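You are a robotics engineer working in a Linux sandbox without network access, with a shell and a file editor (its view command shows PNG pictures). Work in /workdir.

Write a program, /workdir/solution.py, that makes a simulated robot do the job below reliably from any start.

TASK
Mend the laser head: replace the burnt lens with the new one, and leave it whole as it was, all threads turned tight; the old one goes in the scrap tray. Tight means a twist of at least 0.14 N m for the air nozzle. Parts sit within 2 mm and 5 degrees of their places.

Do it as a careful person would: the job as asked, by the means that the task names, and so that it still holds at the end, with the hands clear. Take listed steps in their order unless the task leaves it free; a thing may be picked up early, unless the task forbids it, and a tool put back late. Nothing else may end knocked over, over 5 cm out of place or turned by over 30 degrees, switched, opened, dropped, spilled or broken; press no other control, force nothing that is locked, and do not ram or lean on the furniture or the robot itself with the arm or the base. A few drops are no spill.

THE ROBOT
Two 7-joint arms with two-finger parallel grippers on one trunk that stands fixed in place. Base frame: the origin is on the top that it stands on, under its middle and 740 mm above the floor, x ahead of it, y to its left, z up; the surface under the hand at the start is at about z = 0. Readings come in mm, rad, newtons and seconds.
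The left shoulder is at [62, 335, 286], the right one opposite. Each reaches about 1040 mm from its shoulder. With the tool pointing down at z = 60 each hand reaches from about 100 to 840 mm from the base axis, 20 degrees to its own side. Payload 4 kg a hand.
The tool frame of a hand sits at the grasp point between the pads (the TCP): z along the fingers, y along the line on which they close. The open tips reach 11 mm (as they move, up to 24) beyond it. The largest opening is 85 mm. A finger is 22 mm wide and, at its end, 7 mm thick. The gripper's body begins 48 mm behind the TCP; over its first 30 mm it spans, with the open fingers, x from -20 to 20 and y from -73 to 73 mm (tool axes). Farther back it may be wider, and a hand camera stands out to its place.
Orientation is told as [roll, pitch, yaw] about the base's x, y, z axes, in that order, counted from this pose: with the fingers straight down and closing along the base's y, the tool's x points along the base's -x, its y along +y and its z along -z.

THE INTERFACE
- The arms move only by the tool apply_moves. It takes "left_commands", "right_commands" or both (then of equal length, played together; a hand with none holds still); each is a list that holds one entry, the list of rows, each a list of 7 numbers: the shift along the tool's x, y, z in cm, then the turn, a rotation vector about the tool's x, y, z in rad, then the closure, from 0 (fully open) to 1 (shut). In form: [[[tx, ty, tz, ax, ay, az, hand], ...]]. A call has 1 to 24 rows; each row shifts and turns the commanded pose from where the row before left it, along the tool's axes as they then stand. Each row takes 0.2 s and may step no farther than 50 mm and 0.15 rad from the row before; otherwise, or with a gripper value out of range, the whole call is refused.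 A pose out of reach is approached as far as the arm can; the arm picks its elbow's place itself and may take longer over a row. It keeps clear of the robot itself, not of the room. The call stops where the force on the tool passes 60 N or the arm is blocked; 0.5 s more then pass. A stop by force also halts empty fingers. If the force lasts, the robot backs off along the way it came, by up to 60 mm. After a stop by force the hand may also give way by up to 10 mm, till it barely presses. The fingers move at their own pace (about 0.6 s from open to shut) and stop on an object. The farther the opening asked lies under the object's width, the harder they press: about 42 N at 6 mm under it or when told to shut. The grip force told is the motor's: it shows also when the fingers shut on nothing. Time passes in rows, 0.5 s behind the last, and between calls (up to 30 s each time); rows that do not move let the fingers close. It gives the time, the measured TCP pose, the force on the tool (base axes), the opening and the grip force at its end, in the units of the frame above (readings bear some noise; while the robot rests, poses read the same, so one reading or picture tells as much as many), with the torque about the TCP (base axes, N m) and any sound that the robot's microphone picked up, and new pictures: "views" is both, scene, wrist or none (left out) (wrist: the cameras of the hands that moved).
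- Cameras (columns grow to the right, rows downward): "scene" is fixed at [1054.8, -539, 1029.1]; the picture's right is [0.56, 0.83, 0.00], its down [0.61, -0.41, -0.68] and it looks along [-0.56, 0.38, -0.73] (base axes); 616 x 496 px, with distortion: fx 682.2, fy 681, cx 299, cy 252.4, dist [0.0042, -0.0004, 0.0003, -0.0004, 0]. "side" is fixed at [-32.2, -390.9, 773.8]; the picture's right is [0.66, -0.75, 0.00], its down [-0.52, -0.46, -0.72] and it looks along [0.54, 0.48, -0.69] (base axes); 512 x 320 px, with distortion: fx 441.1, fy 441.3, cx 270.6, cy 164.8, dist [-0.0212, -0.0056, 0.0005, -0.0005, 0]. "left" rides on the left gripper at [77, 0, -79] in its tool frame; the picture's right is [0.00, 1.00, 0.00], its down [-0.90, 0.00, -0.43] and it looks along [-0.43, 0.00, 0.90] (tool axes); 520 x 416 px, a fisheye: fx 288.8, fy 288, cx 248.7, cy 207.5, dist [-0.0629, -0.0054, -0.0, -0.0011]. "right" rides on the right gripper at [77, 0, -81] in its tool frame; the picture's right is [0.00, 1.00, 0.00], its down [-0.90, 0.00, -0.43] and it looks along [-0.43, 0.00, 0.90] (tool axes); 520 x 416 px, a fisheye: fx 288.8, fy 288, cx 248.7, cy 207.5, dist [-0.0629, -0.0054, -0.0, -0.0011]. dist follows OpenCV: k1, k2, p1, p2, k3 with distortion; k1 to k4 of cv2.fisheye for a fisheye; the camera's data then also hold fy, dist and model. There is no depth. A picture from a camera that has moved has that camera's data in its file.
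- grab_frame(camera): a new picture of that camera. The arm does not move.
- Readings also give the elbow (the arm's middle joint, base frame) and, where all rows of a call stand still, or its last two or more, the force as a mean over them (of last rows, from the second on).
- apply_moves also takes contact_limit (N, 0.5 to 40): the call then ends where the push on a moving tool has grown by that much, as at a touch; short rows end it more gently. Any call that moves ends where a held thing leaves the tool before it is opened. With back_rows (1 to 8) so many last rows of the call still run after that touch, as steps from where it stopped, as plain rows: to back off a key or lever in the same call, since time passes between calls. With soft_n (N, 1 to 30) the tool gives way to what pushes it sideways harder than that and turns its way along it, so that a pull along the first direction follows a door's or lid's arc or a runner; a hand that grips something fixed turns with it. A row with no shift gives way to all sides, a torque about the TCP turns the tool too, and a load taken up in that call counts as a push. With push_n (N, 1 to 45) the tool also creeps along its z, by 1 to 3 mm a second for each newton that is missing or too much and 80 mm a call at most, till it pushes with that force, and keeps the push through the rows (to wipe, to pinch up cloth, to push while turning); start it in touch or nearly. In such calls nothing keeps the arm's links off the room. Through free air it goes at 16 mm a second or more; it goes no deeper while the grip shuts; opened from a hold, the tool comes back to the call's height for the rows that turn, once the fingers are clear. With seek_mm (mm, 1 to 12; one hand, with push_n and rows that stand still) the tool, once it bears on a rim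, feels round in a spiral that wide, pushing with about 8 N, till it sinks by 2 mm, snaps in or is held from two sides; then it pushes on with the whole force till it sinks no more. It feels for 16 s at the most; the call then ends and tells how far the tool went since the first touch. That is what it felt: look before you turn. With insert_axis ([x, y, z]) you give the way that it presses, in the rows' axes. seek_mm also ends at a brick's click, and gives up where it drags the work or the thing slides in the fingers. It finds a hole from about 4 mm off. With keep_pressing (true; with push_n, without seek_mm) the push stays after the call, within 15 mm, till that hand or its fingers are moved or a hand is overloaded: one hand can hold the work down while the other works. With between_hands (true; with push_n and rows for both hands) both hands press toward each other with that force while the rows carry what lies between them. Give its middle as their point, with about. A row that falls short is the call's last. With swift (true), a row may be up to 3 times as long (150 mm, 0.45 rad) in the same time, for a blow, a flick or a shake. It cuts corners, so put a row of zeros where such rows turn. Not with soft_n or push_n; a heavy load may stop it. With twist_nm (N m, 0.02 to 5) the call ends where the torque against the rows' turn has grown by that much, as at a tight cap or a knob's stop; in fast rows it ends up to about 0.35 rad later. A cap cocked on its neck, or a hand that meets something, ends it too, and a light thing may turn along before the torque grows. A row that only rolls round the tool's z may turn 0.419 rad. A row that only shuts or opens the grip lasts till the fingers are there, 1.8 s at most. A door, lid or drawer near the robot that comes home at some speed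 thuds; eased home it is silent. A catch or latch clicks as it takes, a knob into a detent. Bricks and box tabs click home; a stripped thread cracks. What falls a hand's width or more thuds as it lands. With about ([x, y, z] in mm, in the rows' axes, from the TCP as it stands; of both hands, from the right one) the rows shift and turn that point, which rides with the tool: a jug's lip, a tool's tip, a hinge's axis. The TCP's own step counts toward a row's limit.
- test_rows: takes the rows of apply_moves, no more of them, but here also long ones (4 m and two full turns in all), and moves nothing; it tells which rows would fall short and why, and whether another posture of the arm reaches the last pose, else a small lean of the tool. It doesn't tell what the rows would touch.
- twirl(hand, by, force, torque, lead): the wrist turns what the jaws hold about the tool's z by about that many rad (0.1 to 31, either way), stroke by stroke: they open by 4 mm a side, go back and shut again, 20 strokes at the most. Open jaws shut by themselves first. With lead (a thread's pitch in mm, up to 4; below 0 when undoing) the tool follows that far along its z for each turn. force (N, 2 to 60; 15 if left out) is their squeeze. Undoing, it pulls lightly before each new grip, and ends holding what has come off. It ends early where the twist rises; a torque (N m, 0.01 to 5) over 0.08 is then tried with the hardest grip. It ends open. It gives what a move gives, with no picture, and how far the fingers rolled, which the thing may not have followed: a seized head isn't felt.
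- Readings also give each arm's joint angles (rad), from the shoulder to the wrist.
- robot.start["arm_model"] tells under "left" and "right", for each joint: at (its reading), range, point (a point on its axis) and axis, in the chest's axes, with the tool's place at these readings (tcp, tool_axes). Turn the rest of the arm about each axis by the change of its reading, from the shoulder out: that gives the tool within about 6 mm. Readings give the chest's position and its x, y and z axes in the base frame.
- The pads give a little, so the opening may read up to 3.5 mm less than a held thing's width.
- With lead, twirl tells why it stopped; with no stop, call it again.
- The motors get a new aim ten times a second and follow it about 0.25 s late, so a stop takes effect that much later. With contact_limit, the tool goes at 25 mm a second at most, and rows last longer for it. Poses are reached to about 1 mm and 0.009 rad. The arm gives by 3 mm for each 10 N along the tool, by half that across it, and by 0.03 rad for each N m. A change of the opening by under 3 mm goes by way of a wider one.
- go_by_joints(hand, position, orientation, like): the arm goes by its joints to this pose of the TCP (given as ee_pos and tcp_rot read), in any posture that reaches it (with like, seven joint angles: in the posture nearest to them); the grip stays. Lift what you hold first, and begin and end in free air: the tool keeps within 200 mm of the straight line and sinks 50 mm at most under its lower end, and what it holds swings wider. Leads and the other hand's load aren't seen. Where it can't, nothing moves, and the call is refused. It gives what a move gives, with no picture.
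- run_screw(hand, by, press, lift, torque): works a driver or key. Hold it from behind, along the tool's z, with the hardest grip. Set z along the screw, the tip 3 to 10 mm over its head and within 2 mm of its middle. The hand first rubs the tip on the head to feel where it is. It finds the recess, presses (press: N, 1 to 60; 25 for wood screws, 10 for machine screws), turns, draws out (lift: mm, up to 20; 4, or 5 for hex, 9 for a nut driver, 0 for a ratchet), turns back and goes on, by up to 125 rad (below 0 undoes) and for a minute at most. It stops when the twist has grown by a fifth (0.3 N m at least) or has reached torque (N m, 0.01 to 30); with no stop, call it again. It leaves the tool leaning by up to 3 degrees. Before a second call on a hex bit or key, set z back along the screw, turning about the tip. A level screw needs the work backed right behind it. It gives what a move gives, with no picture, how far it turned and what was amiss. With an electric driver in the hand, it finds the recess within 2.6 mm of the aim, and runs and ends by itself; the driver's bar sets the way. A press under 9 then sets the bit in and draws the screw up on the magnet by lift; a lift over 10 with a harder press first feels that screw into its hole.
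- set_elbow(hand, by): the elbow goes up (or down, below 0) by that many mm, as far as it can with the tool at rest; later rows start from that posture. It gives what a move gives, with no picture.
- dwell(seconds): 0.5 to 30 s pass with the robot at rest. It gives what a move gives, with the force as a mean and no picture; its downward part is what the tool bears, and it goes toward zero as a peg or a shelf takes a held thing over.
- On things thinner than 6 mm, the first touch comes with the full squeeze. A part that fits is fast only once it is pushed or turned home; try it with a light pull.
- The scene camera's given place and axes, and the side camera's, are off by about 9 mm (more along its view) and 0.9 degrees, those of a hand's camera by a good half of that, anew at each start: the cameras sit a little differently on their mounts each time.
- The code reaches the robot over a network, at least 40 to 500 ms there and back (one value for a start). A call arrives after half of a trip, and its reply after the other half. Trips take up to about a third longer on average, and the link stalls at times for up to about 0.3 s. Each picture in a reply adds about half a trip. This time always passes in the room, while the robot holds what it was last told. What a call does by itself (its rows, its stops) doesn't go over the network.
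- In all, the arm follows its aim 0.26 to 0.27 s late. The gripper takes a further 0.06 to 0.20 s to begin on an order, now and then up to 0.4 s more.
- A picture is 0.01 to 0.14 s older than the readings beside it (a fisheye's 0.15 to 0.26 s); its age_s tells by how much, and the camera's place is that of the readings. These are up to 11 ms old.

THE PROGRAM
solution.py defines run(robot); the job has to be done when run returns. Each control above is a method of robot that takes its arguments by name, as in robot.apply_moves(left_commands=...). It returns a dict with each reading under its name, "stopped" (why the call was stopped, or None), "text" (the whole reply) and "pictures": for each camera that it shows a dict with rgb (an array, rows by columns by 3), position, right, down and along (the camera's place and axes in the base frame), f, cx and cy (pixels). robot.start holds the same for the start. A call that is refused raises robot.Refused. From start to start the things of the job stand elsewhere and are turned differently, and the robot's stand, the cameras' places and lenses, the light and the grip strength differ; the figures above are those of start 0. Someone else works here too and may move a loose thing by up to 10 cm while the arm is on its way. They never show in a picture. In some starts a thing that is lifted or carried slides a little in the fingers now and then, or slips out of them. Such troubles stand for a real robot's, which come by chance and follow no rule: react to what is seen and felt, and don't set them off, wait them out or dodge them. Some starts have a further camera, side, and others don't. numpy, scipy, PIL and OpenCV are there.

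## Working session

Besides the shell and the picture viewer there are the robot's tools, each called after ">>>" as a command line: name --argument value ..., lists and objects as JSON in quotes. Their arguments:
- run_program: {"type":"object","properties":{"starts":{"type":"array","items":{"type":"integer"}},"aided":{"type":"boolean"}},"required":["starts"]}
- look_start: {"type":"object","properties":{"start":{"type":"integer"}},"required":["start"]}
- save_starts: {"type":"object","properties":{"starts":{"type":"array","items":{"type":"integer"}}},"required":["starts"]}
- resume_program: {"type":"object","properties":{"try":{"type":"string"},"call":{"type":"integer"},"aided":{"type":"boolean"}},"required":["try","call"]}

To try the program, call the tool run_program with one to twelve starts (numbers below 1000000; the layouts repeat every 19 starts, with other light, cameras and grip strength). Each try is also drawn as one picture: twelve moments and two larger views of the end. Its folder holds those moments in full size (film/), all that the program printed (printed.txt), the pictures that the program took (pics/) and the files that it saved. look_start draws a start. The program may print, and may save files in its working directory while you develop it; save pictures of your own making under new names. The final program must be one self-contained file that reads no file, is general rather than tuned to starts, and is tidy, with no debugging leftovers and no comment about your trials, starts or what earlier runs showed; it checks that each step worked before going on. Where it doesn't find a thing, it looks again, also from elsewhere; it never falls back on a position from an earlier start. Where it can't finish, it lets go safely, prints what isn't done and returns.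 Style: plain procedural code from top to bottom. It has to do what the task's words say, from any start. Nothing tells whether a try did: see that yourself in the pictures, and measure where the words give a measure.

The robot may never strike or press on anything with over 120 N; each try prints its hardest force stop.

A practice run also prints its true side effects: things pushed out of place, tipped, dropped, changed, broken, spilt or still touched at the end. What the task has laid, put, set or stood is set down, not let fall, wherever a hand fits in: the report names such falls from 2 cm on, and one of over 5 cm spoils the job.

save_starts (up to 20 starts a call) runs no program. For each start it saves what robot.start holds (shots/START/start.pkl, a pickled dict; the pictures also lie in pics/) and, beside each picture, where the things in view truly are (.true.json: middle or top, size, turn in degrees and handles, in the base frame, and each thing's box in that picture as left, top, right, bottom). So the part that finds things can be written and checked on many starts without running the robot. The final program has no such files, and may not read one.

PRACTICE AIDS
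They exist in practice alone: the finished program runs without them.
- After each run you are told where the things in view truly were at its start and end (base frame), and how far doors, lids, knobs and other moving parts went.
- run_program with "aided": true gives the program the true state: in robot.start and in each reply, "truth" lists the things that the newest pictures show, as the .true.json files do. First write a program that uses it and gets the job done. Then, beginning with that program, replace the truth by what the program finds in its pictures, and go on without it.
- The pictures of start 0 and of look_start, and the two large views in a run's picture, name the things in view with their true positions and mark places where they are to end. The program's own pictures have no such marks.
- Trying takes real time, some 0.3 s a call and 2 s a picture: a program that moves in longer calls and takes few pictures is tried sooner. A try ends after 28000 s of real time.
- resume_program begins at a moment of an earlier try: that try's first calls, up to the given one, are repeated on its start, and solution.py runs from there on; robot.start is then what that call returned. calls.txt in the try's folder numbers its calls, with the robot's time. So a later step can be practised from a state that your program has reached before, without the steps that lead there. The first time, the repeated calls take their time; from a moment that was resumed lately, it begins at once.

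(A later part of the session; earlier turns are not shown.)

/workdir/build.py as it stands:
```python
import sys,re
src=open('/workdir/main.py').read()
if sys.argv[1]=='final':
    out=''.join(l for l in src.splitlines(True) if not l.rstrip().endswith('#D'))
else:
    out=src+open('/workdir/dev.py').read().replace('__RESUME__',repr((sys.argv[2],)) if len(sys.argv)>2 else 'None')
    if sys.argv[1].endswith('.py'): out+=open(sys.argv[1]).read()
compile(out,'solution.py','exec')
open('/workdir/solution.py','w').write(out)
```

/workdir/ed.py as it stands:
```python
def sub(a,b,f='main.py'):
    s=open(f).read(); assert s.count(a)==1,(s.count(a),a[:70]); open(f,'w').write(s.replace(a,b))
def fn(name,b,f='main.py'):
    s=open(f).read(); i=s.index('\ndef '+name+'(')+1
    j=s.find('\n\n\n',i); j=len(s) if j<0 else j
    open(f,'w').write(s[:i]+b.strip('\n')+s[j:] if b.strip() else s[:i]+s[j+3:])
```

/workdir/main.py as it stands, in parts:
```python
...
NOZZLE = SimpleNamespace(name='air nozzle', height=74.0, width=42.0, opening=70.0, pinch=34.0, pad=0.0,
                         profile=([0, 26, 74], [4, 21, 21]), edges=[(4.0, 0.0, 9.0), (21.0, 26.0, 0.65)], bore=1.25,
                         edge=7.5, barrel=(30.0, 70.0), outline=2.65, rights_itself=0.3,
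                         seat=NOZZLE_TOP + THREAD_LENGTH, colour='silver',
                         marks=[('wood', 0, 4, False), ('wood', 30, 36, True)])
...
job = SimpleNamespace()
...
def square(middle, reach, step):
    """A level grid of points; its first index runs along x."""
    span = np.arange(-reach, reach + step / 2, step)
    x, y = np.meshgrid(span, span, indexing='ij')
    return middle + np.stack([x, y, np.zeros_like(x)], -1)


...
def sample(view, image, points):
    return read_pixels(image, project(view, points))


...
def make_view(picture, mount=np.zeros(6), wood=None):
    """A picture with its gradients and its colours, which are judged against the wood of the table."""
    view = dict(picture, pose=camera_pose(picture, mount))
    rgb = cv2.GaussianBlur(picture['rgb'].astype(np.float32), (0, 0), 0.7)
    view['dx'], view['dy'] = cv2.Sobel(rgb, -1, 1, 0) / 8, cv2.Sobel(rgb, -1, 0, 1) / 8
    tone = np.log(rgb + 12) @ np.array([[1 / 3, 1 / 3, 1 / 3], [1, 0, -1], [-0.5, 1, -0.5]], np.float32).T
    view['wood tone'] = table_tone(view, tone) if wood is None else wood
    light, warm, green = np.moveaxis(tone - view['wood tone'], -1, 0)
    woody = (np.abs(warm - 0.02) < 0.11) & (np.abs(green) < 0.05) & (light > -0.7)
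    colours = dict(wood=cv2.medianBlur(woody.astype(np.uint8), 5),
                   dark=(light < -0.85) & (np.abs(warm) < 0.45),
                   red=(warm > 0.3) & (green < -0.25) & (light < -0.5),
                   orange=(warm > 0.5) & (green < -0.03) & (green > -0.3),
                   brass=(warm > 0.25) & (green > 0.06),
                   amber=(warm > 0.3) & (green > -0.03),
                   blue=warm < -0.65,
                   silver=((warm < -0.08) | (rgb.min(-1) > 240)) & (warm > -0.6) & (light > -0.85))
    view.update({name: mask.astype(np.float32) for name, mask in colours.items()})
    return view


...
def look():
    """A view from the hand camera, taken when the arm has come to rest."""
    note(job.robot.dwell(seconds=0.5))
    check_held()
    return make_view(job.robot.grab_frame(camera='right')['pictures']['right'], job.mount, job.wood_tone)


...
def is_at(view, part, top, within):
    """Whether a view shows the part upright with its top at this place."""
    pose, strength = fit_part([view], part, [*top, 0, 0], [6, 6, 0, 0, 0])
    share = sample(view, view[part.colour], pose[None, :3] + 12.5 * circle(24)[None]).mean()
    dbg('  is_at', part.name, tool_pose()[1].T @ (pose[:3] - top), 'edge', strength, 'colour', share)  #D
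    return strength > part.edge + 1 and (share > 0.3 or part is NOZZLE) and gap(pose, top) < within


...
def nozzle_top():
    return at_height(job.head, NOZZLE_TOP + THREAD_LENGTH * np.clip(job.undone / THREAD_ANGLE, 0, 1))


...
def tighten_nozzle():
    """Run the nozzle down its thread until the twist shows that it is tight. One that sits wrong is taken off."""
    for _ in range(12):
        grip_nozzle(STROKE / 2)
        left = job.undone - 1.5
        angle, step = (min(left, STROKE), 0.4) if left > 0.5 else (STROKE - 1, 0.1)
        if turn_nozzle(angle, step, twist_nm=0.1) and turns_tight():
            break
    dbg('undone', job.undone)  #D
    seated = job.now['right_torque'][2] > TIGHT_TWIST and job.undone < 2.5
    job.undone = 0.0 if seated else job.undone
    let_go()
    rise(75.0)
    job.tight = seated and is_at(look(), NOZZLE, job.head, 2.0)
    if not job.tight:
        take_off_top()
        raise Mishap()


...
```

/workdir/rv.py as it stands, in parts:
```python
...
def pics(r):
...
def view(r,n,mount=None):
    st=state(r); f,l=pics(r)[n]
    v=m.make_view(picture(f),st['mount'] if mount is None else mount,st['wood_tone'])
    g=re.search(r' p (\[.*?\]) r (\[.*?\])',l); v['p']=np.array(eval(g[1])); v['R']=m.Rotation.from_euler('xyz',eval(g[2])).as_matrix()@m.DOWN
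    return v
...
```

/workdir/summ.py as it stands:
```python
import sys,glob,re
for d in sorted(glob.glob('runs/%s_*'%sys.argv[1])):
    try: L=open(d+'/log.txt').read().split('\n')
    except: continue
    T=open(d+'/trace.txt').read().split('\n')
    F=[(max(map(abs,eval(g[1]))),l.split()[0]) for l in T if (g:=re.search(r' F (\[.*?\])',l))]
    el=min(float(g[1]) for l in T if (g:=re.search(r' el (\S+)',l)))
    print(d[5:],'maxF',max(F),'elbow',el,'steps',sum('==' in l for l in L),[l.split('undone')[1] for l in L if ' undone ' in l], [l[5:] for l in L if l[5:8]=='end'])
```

View /workdir/a.png

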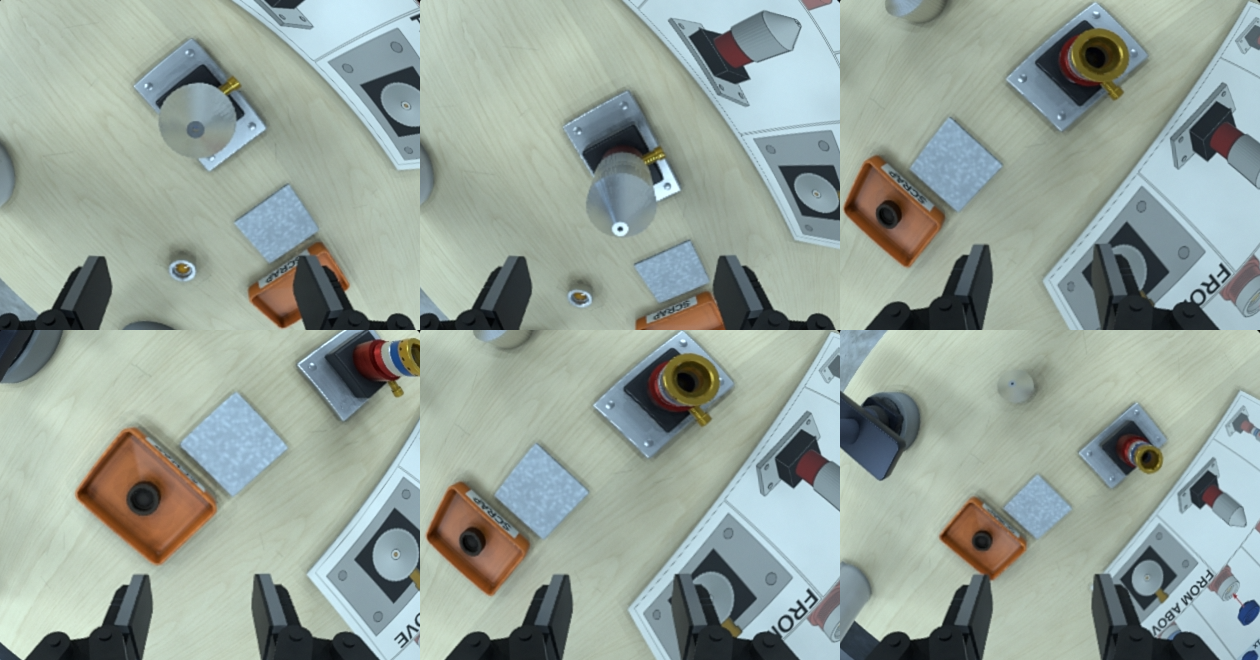

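```bash
cd /workdir && python - <<'EOF'
from ed import *
sub("is_at(look(), NOZZLE, job.head, 2.0)","is_at(look(), NOZZLE, nozzle_top(), 2.0)")
EOF
python build.py dev && cp main.py main_v4.py
```

```text
(no output)
```

>>> run_program --starts '[38,39,40,41,42,43,44,45,46,47,48,49]' --aided false

```text
start 38: the program ran to its end; ended at 488 s after 332 calls; force stops 0; side effects: none; picture: runs/037_start38/film.png
truly, at the start (base frame, mm): new lens middle [492.0, 23.0, 9.0], turned 71.0 degrees; air nozzle middle [322.0, -13.0, 102.0], turned -6.0 degrees; head scrap top [592.0, -67.0, 4.0], turned -6.0 degrees; leaflet middle [335.0, 197.0, 133.0], turned -2.0 degrees; scrap tray middle [592.0, -67.0, 11.0], turned -6.0 degrees
truly, at the end (base frame, mm): new lens middle [321.0, -13.0, 79.0], turned 70.0 degrees; air nozzle middle [322.0, -13.0, 102.0], turned -136.0 degrees; burnt lens middle [591.0, -64.0, 13.0], turned -56.0 degrees; head scrap top [592.0, -67.0, 4.0], turned -6.0 degrees; leaflet middle [335.0, 197.0, 133.0], turned -2.0 degrees; scrap tray middle [592.0, -67.0, 11.0], turned -6.0 degrees
The laser head is mended.
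 332 end t 488.000 real 480

start 39: the program ran to its end; ended at 925 s after 664 calls; force stops 0; side effects: none; picture: runs/037_start39/film.png
truly, at the start (base frame, mm): new lens middle [341.0, 183.0, 9.0], turned 138.0 degrees; air nozzle middle [237.0, 228.0, 102.0], turned -96.0 degrees; head scrap top [183.0, -42.0, 4.0], turned -96.0 degrees; leaflet middle [521.0, 139.0, 133.0], turned -97.0 degrees; scrap tray middle [183.0, -42.0, 11.0], turned -96.0 degrees
truly, at the end (base frame, mm): new lens middle [237.0, 228.0, 79.0], turned 143.0 degrees; air nozzle middle [237.0, 228.0, 102.0], turned -33.0 degrees; burnt lens middle [184.0, -42.0, 13.0], turned -145.0 degrees; head scrap top [183.0, -42.0, 4.0], turned -96.0 degrees; leaflet middle [521.0, 139.0, 133.0], turned -97.0 degrees; scrap tray middle [183.0, -42.0, 11.0], turned -96.0 degrees
 104 SOUND ['heard: thud']
 104 STOP stopped in row 15 (right hand): the held thing left the tool; the commanded pose is now the measured one
 104 SLIPPED air ring [280.3  25.2 118.5] 21.200
 104 MISHAP take the air ring off
 110 ON HEAD air ring [254.29 217.54 115.     0.     0.  ] 4.577 0.152
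 114 ON HEAD spacer [238.79 228.62 103.     0.     0.  ] 5.764 0.971
 246 STOP stopped in row 19 (right hand): the held thing left the tool; the commanded pose is now the measured one
 246 SLIPPED air ring [330.2  55.3 206.3] 21.400
 246 MISHAP fit the air ring
 252 ON HEAD air ring [245.87 221.65 115.     0.     0.  ] 5.328 0.166
 256 ON HEAD spacer [237.19 228.11 103.     0.     0.  ] 5.776 0.982
 303 ON HEAD spacer [237.16 227.86 103.     0.     0.  ] 5.724 0.966
 317 OVERTURNED air ring
 345 ON HEAD spacer [236.98 228.15 103.     0.     0.  ] 5.753 0.968
 366 SOUND ['heard: thud']
 366 STOP stopped in row 7 (right hand): the held thing left the tool; the commanded pose is now the measured one
 366 SLIPPED air ring [334.7 253.6 222.3] 20.000
 366 MISHAP fit the air ring
 372 ON HEAD air ring [242.79 222.42 115.     0.     0.  ] 5.760 0.185
 376 ON HEAD spacer [236.76 228.08 103.     0.     0.  ] 5.880 0.983
 399 OVERTURNED air ring
 417 OVERTURNED air ring
 435 OVERTURNED air ring
 453 OVERTURNED air ring
 488 ON HEAD spacer [238.26 228.26 103.     0.     0.  ] 5.692 0.996
 502 OVERTURNED air ring
 527 ON HEAD spacer [237.02 228.15 103.     0.     0.  ] 5.832 0.980
 556 ON HEAD spacer [236.83 227.9  103.     0.     0.  ] 5.770 0.989
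The laser head is mended.
 664 end t 925.300 real 821

start 40: the program ran to its end; ended at 620 s after 423 calls; force stops 0; side effects: none; picture: runs/037_start40/film.png
truly, at the start (base frame, mm): new lens middle [211.0, 145.0, 9.0], turned 141.0 degrees; air nozzle middle [337.0, 178.0, 102.0], turned -96.0 degrees; head scrap top [283.0, -92.0, 4.0], turned -96.0 degrees; scrap tray middle [283.0, -92.0, 11.0], turned -96.0 degrees; leaflet middle [559.0, 246.0, 133.0], turned -112.0 degrees
truly, at the end (base frame, mm): new lens middle [336.0, 179.0, 79.0], turned 98.0 degrees; air nozzle middle [337.0, 178.0, 102.0], turned -141.0 degrees; burnt lens middle [281.0, -96.0, 13.0], turned 175.0 degrees; head scrap top [283.0, -92.0, 4.0], turned -96.0 degrees; leaflet middle [559.0, 246.0, 133.0], turned -112.0 degrees; scrap tray middle [283.0, -92.0, 11.0], turned -96.0 degrees
 184 SOUND ['heard: thud']
 184 STOP stopped in row 9 (right hand): the held thing left the tool; the commanded pose is now the measured one
 184 SLIPPED new lens [338.8 174.8 132.2] 20.400
 184 MISHAP fit the new lens
 190 ON HEAD new lens None 0.000 0.000
 207 OVERTURNED new lens
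The laser head is mended.
 423 end t 619.500 real 585

start 41: the program ran to its end; ended at 661 s after 404 calls; force stops 0; side effects: none; picture: runs/037_start41/film.png
truly, at the start (base frame, mm): new lens middle [350.0, 171.0, 9.0], turned 30.0 degrees; air nozzle middle [287.0, 178.0, 102.0], turned -96.0 degrees; head scrap top [233.0, -92.0, 4.0], turned -96.0 degrees; leaflet middle [499.0, 120.0, 133.0], turned -88.0 degrees; scrap tray middle [233.0, -92.0, 11.0], turned -96.0 degrees
truly, at the end (base frame, mm): new lens middle [287.0, 179.0, 79.0], turned 30.0 degrees; air nozzle middle [287.0, 178.0, 102.0], turned -53.0 degrees; burnt lens middle [235.0, -98.0, 13.0], turned -59.0 degrees; head scrap top [233.0, -92.0, 4.0], turned -96.0 degrees; leaflet middle [499.0, 120.0, 133.0], turned -88.0 degrees; scrap tray middle [233.0, -92.0, 11.0], turned -96.0 degrees
 108 SLIPPED air ring [286.5 179.  145.7] 20.700
 108 MISHAP take the air ring off
 114 ON HEAD air ring [287.72 178.7  115.     0.     0.  ] 5.644 0.944
 137 ON HEAD spacer [287.22 177.9  103.     0.     0.  ] 5.999 0.913
 228 STOP stopped in row 8 (right hand): the held thing left the tool; the commanded pose is now the measured one
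 228 SLIPPED spacer [286.1 179.8 141.2] 20.600
 228 MISHAP fit the spacer
 234 ON HEAD spacer None 0.000 0.000
 238 ON HEAD new lens [287.24 178.67  91.     0.     0.  ] 7.129 0.902
 269 SLID spacer [ 2.65 -0.35 -0.01] -0.017 8.706 [ 0.23 -0.   14.  ] [-0.  0. -1.]
The laser head is mended.
 404 end t 661.300 real 611

start 42: the program ran to its end; ended at 530 s after 537 calls; force stops 0; side effects: none; picture: runs/037_start42/film.png
truly, at the start (base frame, mm): new lens middle [487.0, 46.0, 9.0], turned 150.0 degrees; air nozzle middle [322.0, -13.0, 102.0], turned -6.0 degrees; head scrap top [592.0, -67.0, 4.0], turned -6.0 degrees; leaflet middle [469.0, 222.0, 133.0], turned 1.0 degrees; scrap tray middle [592.0, -67.0, 11.0], turned -6.0 degrees
truly, at the end (base frame, mm): new lens middle [487.0, 46.0, 9.0], turned 150.0 degrees; spacer ring middle [441.0, -124.0, 9.0], turned -16.0 degrees; air ring middle [370.0, -114.0, 9.0], turned -76.0 degrees; air nozzle middle [208.0, 8.0, 37.0], turned 15.0 degrees; burnt lens middle [370.0, -186.0, 9.0], turned 23.0 degrees; head scrap top [592.0, -67.0, 4.0], turned -6.0 degrees; scrap tray middle [592.0, -67.0, 11.0], turned -6.0 degrees; leaflet middle [469.0, 222.0, 133.0], turned 1.0 degrees
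A try to put the burnt lens in the scrap tray failed: the scrap tray was not found.
A try to put the burnt lens in the scrap tray failed: the scrap tray was not found.
A try to put the burnt lens in the scrap tray failed: the scrap tray was not found.
A try to put the burnt lens in the scrap tray failed: the scrap tray was not found.
Not done: see where the parts are; put the burnt lens in the scrap tray; fit the new lens; fit the spacer; fit the air ring; fit the air nozzle; turn the air nozzle tight.
 537 end t 530.000 real 620

start 43: the program ran to its end; ended at 476 s after 324 calls; force stops 0; side effects: none; picture: runs/037_start43/film.png
truly, at the start (base frame, mm): new lens middle [163.0, 64.0, 9.0], turned 35.0 degrees; air nozzle middle [237.0, 128.0, 102.0], turned -96.0 degrees; head scrap top [183.0, -142.0, 4.0], turned -96.0 degrees; leaflet middle [503.0, 14.0, 133.0], turned -104.0 degrees
truly, at the end (base frame, mm): new lens middle [237.0, 129.0, 79.0], turned 36.0 degrees; air nozzle middle [237.0, 128.0, 102.0], turned -39.0 degrees; burnt lens middle [183.0, -142.0, 13.0], turned 95.0 degrees; head scrap top [183.0, -142.0, 4.0], turned -96.0 degrees; leaflet middle [503.0, 14.0, 133.0], turned -104.0 degrees; scrap tray middle [183.0, -142.0, 11.0], turned -96.0 degrees
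The laser head is mended.
 324 end t 476.300 real 476

start 44: the program ran to its end; ended at 451 s after 328 calls; force stops 0; side effects: none; picture: runs/037_start44/film.png
truly, at the start (base frame, mm): new lens middle [217.0, 138.0, 9.0], turned 120.0 degrees; air nozzle middle [237.0, 28.0, 102.0], turned -96.0 degrees; head scrap top [131.0, -173.0, 4.0], turned -57.0 degrees; leaflet middle [498.0, 23.0, 133.0], turned -90.0 degrees
truly, at the end (base frame, mm): new lens middle [237.0, 29.0, 79.0], turned 121.0 degrees; air nozzle middle [237.0, 28.0, 102.0], turned 178.0 degrees; burnt lens middle [127.0, -179.0, 13.0], turned -117.0 degrees; head scrap top [131.0, -173.0, 4.0], turned -57.0 degrees; leaflet middle [498.0, 23.0, 133.0], turned -90.0 degrees; scrap tray middle [131.0, -173.0, 11.0], turned -57.0 degrees
The laser head is mended.
 328 end t 451.000 real 457

start 45: the program ran to its end; ended at 45 s after 29 calls; force stops 0; side effects: none; picture: runs/037_start45/film.png
truly, at the start (base frame, mm): new lens middle [381.0, 208.0, 9.0], turned 123.0 degrees; air nozzle middle [287.0, 228.0, 102.0], turned -96.0 degrees; head scrap top [253.0, -19.0, 4.0], turned -36.0 degrees; leaflet middle [546.0, 248.0, 133.0], turned -96.0 degrees; scrap tray middle [253.0, -19.0, 11.0], turned -36.0 degrees
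truly, at the end (base frame, mm): new lens middle [381.0, 208.0, 9.0], turned 123.0 degrees; air nozzle middle [287.0, 228.0, 102.0], turned -96.0 degrees; head scrap top [253.0, -19.0, 4.0], turned -36.0 degrees
   2 TRAVEL SHORT [288. 232. 300.] [298.2 208.5 408.3] None
   5 TRAVEL SHORT [288. 232. 300.] [316.  175.8 430.4] None
A try to find the laser head failed: the arm did not get where it should.
   9 TRAVEL SHORT [288. 232. 300.] [328.4 147.5 448.9] None
  12 TRAVEL SHORT [288. 232. 300.] [343.7 113.8 466.3] None
A try to find the laser head failed: the arm did not get where it should.
  16 TRAVEL SHORT [288. 232. 300.] [340.4 116.5 470.5] None
  19 TRAVEL SHORT [288. 232. 300.] [336.6 122.8 473.4] None
A try to find the laser head failed: the arm did not get where it should.
  23 TRAVEL SHORT [288. 232. 300.] [332.7 128.3 473.5] None
  26 TRAVEL SHORT [288. 232. 300.] [328.8 134.1 474.6] None
A try to find the laser head failed: the arm did not get where it should.
Not done: find the laser head; take the air nozzle off; take the air ring off; take the spacer off; take the burnt lens off; put the burnt lens in the scrap tray; fit the new lens; fit the spacer; fit the air ring; fit the air nozzle; turn the air nozzle tight.
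  29 end t 45.000 real 27

start 46: the program ran to its end; ended at 475 s after 319 calls; force stops 0; side effects: none; picture: runs/037_start46/film.png
truly, at the start (base frame, mm): new lens middle [90.0, -60.0, 9.0], turned 92.0 degrees; air nozzle middle [237.0, 128.0, 102.0], turned -96.0 degrees; head scrap top [127.0, 79.0, 4.0], turned 145.0 degrees; leaflet middle [485.0, 150.0, 133.0], turned -92.0 degrees; scrap tray middle [127.0, 79.0, 11.0], turned 145.0 degrees
truly, at the end (base frame, mm): new lens middle [237.0, 128.0, 79.0], turned 93.0 degrees; air nozzle middle [237.0, 128.0, 102.0], turned -85.0 degrees; burnt lens middle [125.0, 78.0, 13.0], turned -96.0 degrees; head scrap top [127.0, 79.0, 4.0], turned 145.0 degrees; scrap tray middle [127.0, 79.0, 11.0], turned 145.0 degrees; leaflet middle [485.0, 150.0, 133.0], turned -92.0 degrees
  79 SLID air nozzle [-1.48  0.47  0.01] -0.084 12.126 [  0.3    0.42 -35.17] [ 0.02 -0.02 -1.  ]
 187 STOP stopped in row 2 (right hand): it sank and bears again, or is held from two sides; the commanded pose is 
 187 SEEK new lens [ 1.01 -0.69 -0.  ] [0.0, -0.4, 0.5]
The laser head is mended.
 319 end t 475.300 real 493

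start 47: the program ran to its end; ended at 489 s after 303 calls; force stops 0; side effects: none; picture: runs/037_start47/film.png
truly, at the start (base frame, mm): new lens middle [303.0, -55.0, 9.0], turned -162.0 degrees; air nozzle middle [237.0, 128.0, 102.0], turned -96.0 degrees; head scrap top [183.0, -142.0, 4.0], turned -96.0 degrees; leaflet middle [482.0, 98.0, 133.0], turned -85.0 degrees; scrap tray middle [183.0, -142.0, 11.0], turned -96.0 degrees
truly, at the end (base frame, mm): new lens middle [237.0, 129.0, 79.0], turned -160.0 degrees; air nozzle middle [237.0, 128.0, 102.0], turned -153.0 degrees; burnt lens middle [180.0, -143.0, 13.0], turned -157.0 degrees; head scrap top [183.0, -142.0, 4.0], turned -96.0 degrees; leaflet middle [482.0, 98.0, 133.0], turned -85.0 degrees; scrap tray middle [183.0, -142.0, 11.0], turned -96.0 degrees
The laser head is mended.
 303 end t 489.000 real 496

start 48: the program ran to its end; ended at 491 s after 342 calls; force stops 0; side effects: none; picture: runs/037_start48/film.png
truly, at the start (base frame, mm): new lens middle [223.0, 15.0, 13.0], turned -52.0 degrees; air nozzle middle [287.0, 178.0, 102.0], turned -96.0 degrees; head scrap top [233.0, -92.0, 4.0], turned -96.0 degrees; leaflet middle [509.0, 112.0, 133.0], turned -90.0 degrees; scrap tray middle [233.0, -92.0, 11.0], turned -96.0 degrees
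truly, at the end (base frame, mm): new lens middle [287.0, 179.0, 79.0], turned -51.0 degrees; air nozzle middle [287.0, 178.0, 102.0], turned -106.0 degrees; burnt lens middle [234.0, -91.0, 13.0], turned -17.0 degrees; head scrap top [233.0, -92.0, 4.0], turned -96.0 degrees; leaflet middle [509.0, 112.0, 133.0], turned -90.0 degrees; scrap tray middle [233.0, -92.0, 11.0], turned -96.0 degrees
The laser head is mended.
 342 end t 491.100 real 486

start 49: the program ran to its end; ended at 573 s after 413 calls; force stops 0; side effects: none; picture: runs/037_start49/film.png
truly, at the start (base frame, mm): new lens middle [606.0, -51.0, 11.0], turned -56.0 degrees; air nozzle middle [472.0, -63.0, 102.0], turned -6.0 degrees; head scrap top [742.0, -116.0, 4.0], turned -6.0 degrees; leaflet middle [417.0, 188.0, 133.0], turned -14.0 degrees
truly, at the end (base frame, mm): new lens middle [472.0, -63.0, 79.0], turned -62.0 degrees; air nozzle middle [472.0, -63.0, 102.0], turned -118.0 degrees; burnt lens middle [744.0, -108.0, 13.0], turned -76.0 degrees; head scrap top [743.0, -116.0, 4.0], turned -6.0 degrees; leaflet middle [417.0, 188.0, 133.0], turned -14.0 degrees; scrap tray middle [743.0, -116.0, 11.0], turned -6.0 degrees
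  80 SLID air nozzle [ 1.53  0.46 -0.  ] 0.081 13.516 [ -0.54   0.33 -32.63] [-0. -0. -1.]
 213 STOP stopped in row 2 (right hand): it sank and bears again, or is held from two sides; the commanded pose is 
 213 SEEK new lens [-1.31 -1.47  1.8 ] [-0.7, -0.2, 2.0]
 226 STOP stopped in row 2 (right hand): it sank and bears again, or is held from two sides; the commanded pose is 
 226 SEEK new lens [-0.33  2.18 -2.9 ] [0.0, 0.0, 0.5]
 285 ON HEAD spacer [472.61 -63.08 103.     0.     0.  ] 6.461 1.000
The laser head is mended.
 413 end t 573.300 real 583
```

```bash
cd /workdir && cut -c1-250 runs/037_start45/trace.txt | head -9; head -5 runs/037_start45/log.txt; sed -n 1,6p runs/037_start45/calls.txt | cut -c1-600; echo; grep "tray\|==" runs/037_start42/log.txt | cut -c1-130 | head -24; python summ.py 037
```

```text
1 go_by  {'hand': 'left', 'position': [329.3031986340605, 492.0, 450.0], 'orientation': [0.0, 0.0, 1.2310646161707783], 'like': [-0.5310646161707783, 0.0, 0.0, 1.4, 0.0, 1.74, 2.45]} t 15.2 p [370.7, 64.4, 410.2] r [0.002, -0.002, 0.0] F [-0.5, -0.5,
2 apply 9  t 18.4 p [298.2, 208.5, 408.3] r [0.009, 0.0, -0.466] F [0.0, 0.7, 0.1] Tz -0.02 w 85.1 j7 1.524 el 572.5 
3 apply 4  t 19.8 p [353.2, 96.0, 430.4] r [0.01, 0.001, -0.464] F [-0.3, -0.6, -0.2] Tz -0.02 w 85.1 j7 1.705 el 652.0 
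4 set_e  {'hand': 'right', 'by': 150} t 20.7 p [353.2, 96.4, 430.2] r [0.009, 0.0, -0.464] F [0.1, 0.5, 0.6] Tz 0.0 w 85.1 j7 1.703 el 649.3 
5 apply 9  t 22.1 p [316.0, 175.8, 430.4] r [0.002, 0.0, -0.504] F [-0.1, 0.1, -0.5] Tz 0.01 w 85.1 j7 1.534 el 592.9 
6 apply 3  t 23.3 p [354.2, 94.9, 449.2] r [0.005, 0.003, -0.503] F [-0.3, -0.6, 0.5] Tz 0.03 w 85.1 j7 1.667 el 641.6 
7 set_e  {'hand': 'right', 'by': 150} t 24.2 p [353.9, 95.3, 449.0] r [0.004, 0.002, -0.504] F [0.1, 1.2, 0.0] Tz 0.01 w 85.1 j7 1.665 el 641.7 
8 go_by  {'hand': 'left', 'position': [329.2843640329089, 492.03206278821995, 450.0], 'orientation': [0.0, 0.0, 1.2311845695345323], 'like': [-0.5311845695345322, 0.0, 0.0, 1.4, 0.0, 1.74, 2.45]} t 25.3 p [353.8, 95.2, 449.2] r [0.004, 0.002, -0.504]
9 apply 9  t 26.5 p [328.4, 147.5, 448.9] r [0.007, 0.004, -0.452] F [-0.3, 0.5, 0.0] Tz -0.03 w 85.1 j7 1.625 el 610.1 
   0 == find the laser head t 0.000 real 0
   1 left [329.6, 491.9, 450.3] [62.9, 337.1, 705.3] None
   2 TRAVEL SHORT [288. 232. 300.] [298.2 208.5 408.3] None
   5 TRAVEL SHORT [288. 232. 300.] [316.  175.8 430.4] None
   7 == find the laser head t 24.200 real 13
1 15.2 s go_by_joints
2 18.4 s apply_moves
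3 19.8 s apply_moves
4 20.7 s set_elbow
5 22.1 s apply_moves
6 23.3 s apply_moves

   0 == find the laser head t 0.000 real 0
  45   tray [584.64 -64.78] [ 81.94 121.03] 83.660 8960.000
  45 == take the air nozzle off t 56.200 real 57
  91 == take the air ring off t 142.400 real 129
 109 == take the spacer off t 167.800 real 153
 131 == take the burnt lens off t 195.400 real 179
 143 == put the burnt lens in the scrap tray t 208.000 real 192
 155   tray [593.07 -66.33] [ 84.31 111.47] 84.094 8784.000
 167   tray [589.28 -64.27] [ 83.85 110.97] 83.991 8552.000
 183   tray [590.25 -64.86] [ 84.37 108.22] 83.660 8920.000
 195 == see where the parts are t 261.000 real 271
 204 == put the burnt lens in the scrap tray t 277.900 real 288
 245   tray [589.06 -64.97] [ 83.85 109.5 ] 83.991 9020.000
 261   tray [590.24 -65.88] [ 84.17 108.8 ] 84.094 8928.000
 310 == see where the parts are t 344.600 real 400
 319 == put the burnt lens in the scrap tray t 360.500 real 415
 362   tray [589.4  -65.08] [ 83.78 110.25] 84.289 8996.000
 370   tray [589.1  -71.11] [ 76.16 110.  ] 84.472 7648.000
 378   tray [590.37 -65.89] [ 84.18 108.26] 84.289 8908.000
 418 == see where the parts are t 428.800 real 510
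 427 == put the burnt lens in the scrap tray t 445.000 real 522
 472   tray [589.7  -65.16] [ 84.48 110.23] 83.991 9028.000
 480   tray [589.21 -72.38] [ 78. 114.] 90.000 8032.000
 488   tray [590.61 -65.68] [ 83.78 108.06] 84.289 8872.000
037_start38 maxF (6.1, '56') elbow 430.1 steps 11 [' 0.130'] ['end t 488.000 real 480']
037_start39 maxF (5.8, '61') elbow 310.9 steps 26 [' 0.138'] ['end t 925.300 real 821']
037_start40 maxF (6.0, '73') elbow 368.3 steps 15 [' 0.125'] ['end t 619.500 real 585']
037_start41 maxF (3.2, '68') elbow 463.4 steps 15 [' 0.050'] ['end t 661.300 real 611']
037_start42 maxF (4.5, '72') elbow 435.1 steps 12 [] ['end t 530.000 real 620']
037_start43 maxF (4.7, '65') elbow 515.9 steps 11 [' 0.097'] ['end t 476.300 real 476']
037_start44 maxF (5.2, '294') elbow 458.0 steps 11 [' 0.127'] ['end t 451.000 real 457']
037_start45 maxF (1.6, '24') elbow 572.5 steps 4 [] ['end t 45.000 real 27']
037_start46 maxF (5.3, '59') elbow 495.4 steps 11 [' 0.154'] ['end t 475.300 real 493']
037_start47 maxF (6.7, '55') elbow 488.1 steps 11 [' 0.093'] ['end t 489.000 real 496']
037_start48 maxF (4.3, '53') elbow 461.0 steps 12 [' 0.129'] ['end t 491.100 real 486']
037_start49 maxF (7.0, '70') elbow 396.0 steps 13 [' 0.134'] ['end t 573.300 real 583']
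```

View /workdir/runs/037_start45/film.png

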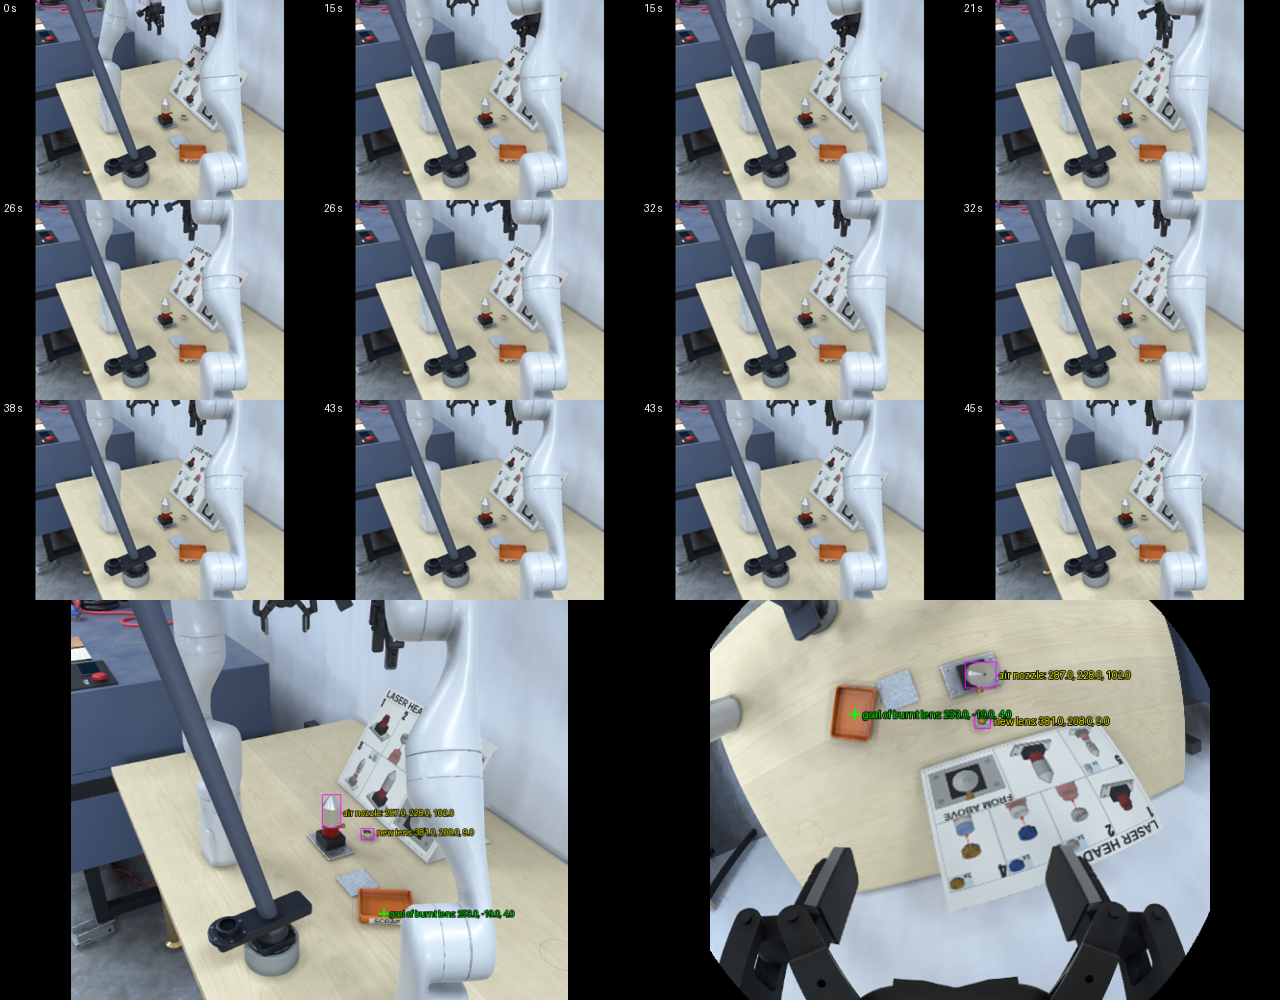

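```bash
cd /workdir && python - <<'EOF'
from rv import *
P=pics('037_start42'); print(list(P)[:30])
ims=[]
for n in [k for k in P if 143<k<160][:3]:
    v=view('037_start42',n)
    ims.append(np.vstack([v['rgb'],np.repeat(v['orange'][...,None]*255,3,2).astype(np.uint8)]))
    rgb=cv2.GaussianBlur(v['rgb'].astype(np.float32),(0,0),.7)
    tone=np.log(rgb+12)@np.array([[1/3,1/3,1/3],[1,0,-1],[-.5,1,-.5]],np.float32).T-v['wood tone']
    pts=m.square(np.array([592,-67,10.]),30,5); t=m.sample(v,tone,pts).reshape(-1,3)
    print(n,v['p'],v['wood tone'],np.percentile(t,[10,50,90],0).T.ravel(), np.median(m.sample(v,rgb,pts).reshape(-1,3),0))
cv2.imwrite('a.png',np.hstack(ims)[...,::-1])
EOF
```

```text
[4, 8, 11, 14, 17, 20, 23, 26, 29, 40, 45, 84, 96, 114, 136, 147, 151, 155, 159, 163, 167, 171, 175, 179, 183, 187, 191, 195, 208, 213]
147 [ 540.9 -119.1  168.6] [5.31 0.18 0.05] [-0.55 -0.49 -0.48  0.81  0.96  1.01 -0.07 -0.03 -0.01] [201.47 113.68  57.16]
151 [ 538.3 -118.   299.9] [5.31 0.18 0.05] [-0.61 -0.56 -0.53  0.81  0.96  1.   -0.07 -0.03 -0.01] [189.42 105.56  52.72]
155 [639.1 -87.7 279.7] [5.31 0.18 0.05] [-0.62 -0.52 -0.47  0.91  0.98  1.02 -0.04 -0.02 -0.01] [199.61 110.3   54.58]
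```

View /workdir/a.png

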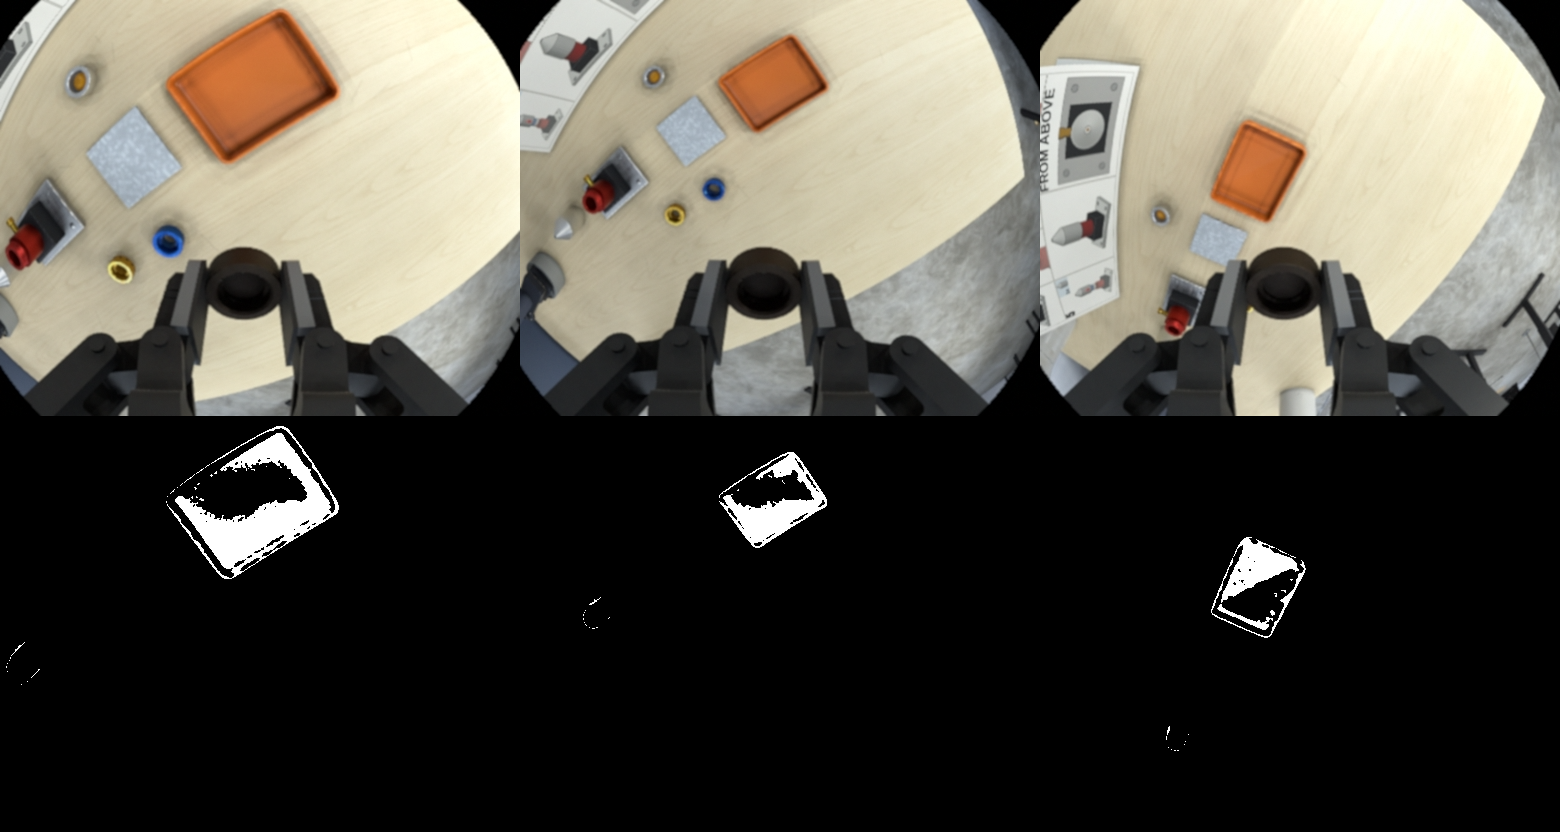

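>>> save_starts --starts '[1000,1001,1002,1003,1004,1005,1006,1007,1008,1009,1010,1011,1012,1013,1014,1015,1016,1017,1018,1019]'

```text
shots/1000: start.pkl, pics/000_scene.true.json, pics/000_right.true.json, pics/000_left.true.json, pics/000_side.true.json
shots/1001: start.pkl, pics/000_scene.true.json, pics/000_right.true.json, pics/000_left.true.json, pics/000_side.true.json
shots/1002: start.pkl, pics/000_scene.true.json, pics/000_right.true.json, pics/000_left.true.json, pics/000_side.true.json
shots/1003: start.pkl, pics/000_scene.true.json, pics/000_right.true.json, pics/000_left.true.json, pics/000_side.true.json
shots/1004: start.pkl, pics/000_scene.true.json, pics/000_right.true.json, pics/000_left.true.json, pics/000_side.true.json
shots/1005: start.pkl, pics/000_scene.true.json, pics/000_right.true.json, pics/000_left.true.json, pics/000_side.true.json
shots/1006: start.pkl, pics/000_scene.true.json, pics/000_right.true.json, pics/000_left.true.json, pics/000_side.true.json
shots/1007: start.pkl, pics/000_scene.true.json, pics/000_right.true.json, pics/000_left.true.json, pics/000_side.true.json
shots/1008: start.pkl, pics/000_scene.true.json, pics/000_right.true.json, pics/000_left.true.json, pics/000_side.true.json
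shots/1009: start.pkl, pics/000_scene.true.json, pics/000_right.true.json, pics/000_left.true.json, pics/000_side.true.json
shots/1010: start.pkl, pics/000_scene.true.json, pics/000_right.true.json, pics/000_left.true.json, pics/000_side.true.json
shots/1011: start.pkl, pics/000_scene.true.json, pics/000_right.true.json, pics/000_left.true.json, pics/000_side.true.json
shots/1012: start.pkl, pics/000_scene.true.json, pics/000_right.true.json, pics/000_left.true.json, pics/000_side.true.json
shots/1013: start.pkl, pics/000_scene.true.json, pics/000_right.true.json, pics/000_left.true.json, pics/000_side.true.json
shots/1014: start.pkl, pics/000_scene.true.json, pics/000_right.true.json, pics/000_left.true.json, pics/000_side.true.json
shots/1015: start.pkl, pics/000_scene.true.json, pics/000_right.true.json, pics/000_left.true.json, pics/000_side.true.json
shots/1016: start.pkl, pics/000_scene.true.json, pics/000_right.true.json, pics/000_left.true.json, pics/000_side.true.json
shots/1017: start.pkl, pics/000_scene.true.json, pics/000_right.true.json, pics/000_left.true.json, pics/000_side.true.json
shots/1018: start.pkl, pics/000_scene.true.json, pics/000_right.true.json, pics/000_left.true.json, pics/000_side.true.json
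shots/1019: start.pkl, pics/000_scene.true.json, pics/000_right.true.json, pics/000_left.true.json, pics/000_side.true.json
```

>>> save_starts --starts '[1020,1021,1022,1023,1024,1025,1026,1027,1028,1029,1030,1031,1032,1033,1034,1035,1036,1037,1038,1039]'

```text
shots/1020: start.pkl, pics/000_scene.true.json, pics/000_right.true.json, pics/000_left.true.json, pics/000_side.true.json
shots/1021: start.pkl, pics/000_scene.true.json, pics/000_right.true.json, pics/000_left.true.json, pics/000_side.true.json
shots/1022: start.pkl, pics/000_scene.true.json, pics/000_right.true.json, pics/000_left.true.json, pics/000_side.true.json
shots/1023: start.pkl, pics/000_scene.true.json, pics/000_right.true.json, pics/000_left.true.json, pics/000_side.true.json
shots/1024: start.pkl, pics/000_scene.true.json, pics/000_right.true.json, pics/000_left.true.json, pics/000_side.true.json
shots/1025: start.pkl, pics/000_scene.true.json, pics/000_right.true.json, pics/000_left.true.json, pics/000_side.true.json
shots/1026: start.pkl, pics/000_scene.true.json, pics/000_right.true.json, pics/000_left.true.json, pics/000_side.true.json
shots/1027: start.pkl, pics/000_scene.true.json, pics/000_right.true.json, pics/000_left.true.json, pics/000_side.true.json
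shots/1028: start.pkl, pics/000_scene.true.json, pics/000_right.true.json, pics/000_left.true.json, pics/000_side.true.json
shots/1029: start.pkl, pics/000_scene.true.json, pics/000_right.true.json, pics/000_left.true.json, pics/000_side.true.json
shots/1030: start.pkl, pics/000_scene.true.json, pics/000_right.true.json, pics/000_left.true.json, pics/000_side.true.json
shots/1031: start.pkl, pics/000_scene.true.json, pics/000_right.true.json, pics/000_left.true.json, pics/000_side.true.json
shots/1032: start.pkl, pics/000_scene.true.json, pics/000_right.true.json, pics/000_left.true.json, pics/000_side.true.json
shots/1033: start.pkl, pics/000_scene.true.json, pics/000_right.true.json, pics/000_left.true.json, pics/000_side.true.json
shots/1034: start.pkl, pics/000_scene.true.json, pics/000_right.true.json, pics/000_left.true.json, pics/000_side.true.json
shots/1035: start.pkl, pics/000_scene.true.json, pics/000_right.true.json, pics/000_left.true.json, pics/000_side.true.json
shots/1036: start.pkl, pics/000_scene.true.json, pics/000_right.true.json, pics/000_left.true.json, pics/000_side.true.json
shots/1037: start.pkl, pics/000_scene.true.json, pics/000_right.true.json, pics/000_left.true.json, pics/000_side.true.json
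shots/1038: start.pkl, pics/000_scene.true.json, pics/000_right.true.json, pics/000_left.true.json, pics/000_side.true.json
shots/1039: start.pkl, pics/000_scene.true.json, pics/000_right.true.json, pics/000_left.true.json, pics/000_side.true.json
```

>>> save_starts --starts '[1040,1041,1042,1043,1044,1045,1046,1047,1048,1049,1050,1051,1052,1053,1054,1055,1056,1057,1058,1059]'

```text
shots/1040: start.pkl, pics/000_scene.true.json, pics/000_right.true.json, pics/000_left.true.json, pics/000_side.true.json
shots/1041: start.pkl, pics/000_scene.true.json, pics/000_right.true.json, pics/000_left.true.json, pics/000_side.true.json
shots/1042: start.pkl, pics/000_scene.true.json, pics/000_right.true.json, pics/000_left.true.json, pics/000_side.true.json
shots/1043: start.pkl, pics/000_scene.true.json, pics/000_right.true.json, pics/000_left.true.json, pics/000_side.true.json
shots/1044: start.pkl, pics/000_scene.true.json, pics/000_right.true.json, pics/000_left.true.json, pics/000_side.true.json
shots/1045: start.pkl, pics/000_scene.true.json, pics/000_right.true.json, pics/000_left.true.json, pics/000_side.true.json
shots/1046: start.pkl, pics/000_scene.true.json, pics/000_right.true.json, pics/000_left.true.json, pics/000_side.true.json
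shots/1047: start.pkl, pics/000_scene.true.json, pics/000_right.true.json, pics/000_left.true.json, pics/000_side.true.json
shots/1048: start.pkl, pics/000_scene.true.json, pics/000_right.true.json, pics/000_left.true.json, pics/000_side.true.json
shots/1049: start.pkl, pics/000_scene.true.json, pics/000_right.true.json, pics/000_left.true.json, pics/000_side.true.json
shots/1050: start.pkl, pics/000_scene.true.json, pics/000_right.true.json, pics/000_left.true.json, pics/000_side.true.json
shots/1051: start.pkl, pics/000_scene.true.json, pics/000_right.true.json, pics/000_left.true.json, pics/000_side.true.json
shots/1052: start.pkl, pics/000_scene.true.json, pics/000_right.true.json, pics/000_left.true.json, pics/000_side.true.json
shots/1053: start.pkl, pics/000_scene.true.json, pics/000_right.true.json, pics/000_left.true.json, pics/000_side.true.json
shots/1054: start.pkl, pics/000_scene.true.json, pics/000_right.true.json, pics/000_left.true.json, pics/000_side.true.json
shots/1055: start.pkl, pics/000_scene.true.json, pics/000_right.true.json, pics/000_left.true.json, pics/000_side.true.json
shots/1056: start.pkl, pics/000_scene.true.json, pics/000_right.true.json, pics/000_left.true.json, pics/000_side.true.json
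shots/1057: start.pkl, pics/000_scene.true.json, pics/000_right.true.json, pics/000_left.true.json, pics/000_side.true.json
shots/1058: start.pkl, pics/000_scene.true.json, pics/000_right.true.json, pics/000_left.true.json, pics/000_side.true.json
shots/1059: start.pkl, pics/000_scene.true.json, pics/000_right.true.json, pics/000_left.true.json, pics/000_side.true.json
```

```bash
cd /workdir && ls shots | wc -l; ls shots/1000 shots/1000/pics; cat shots/1000/pics/*right.true.json | head -c 1500
```

```text
98
shots/1000:
pics
start.pkl

shots/1000/pics:
000_left.json
000_left.png
000_left.true.json
000_right.json
000_right.png
000_right.true.json
000_scene.json
000_scene.png
000_scene.true.json
000_side.json
000_side.png
000_side.true.json
{"time_s": 0.0, "things": [{"name": "new lens", "centre": [497.0, -17.0, 9.0], "size": [30.0, 30.0, 17.0], "yaw": 127.0, "tilt": 0, "foot_top_z": [0.0, 17.0], "box": [398, 149, 418, 170]}, {"name": "air nozzle", "centre": [572.0, -63.0, 102.0], "size": [42.0, 42.0, 74.0], "yaw": -6.0, "tilt": 0, "foot_top_z": [65.0, 139.0], "box": [377, 205, 417, 250]}, {"name": "head scrap", "top": [842.0, -116.0, 4.0], "size": [104.0, 79.0], "yaw": -6.0}, {"name": "leaflet", "centre": [624.0, 182.0, 133.0], "size": [420.0, 193.0, 265.0], "yaw": -16.0, "tilt": 0, "foot_top_z": [0.0, 265.0], "box": [363, 92, 541, 421]}]}
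```

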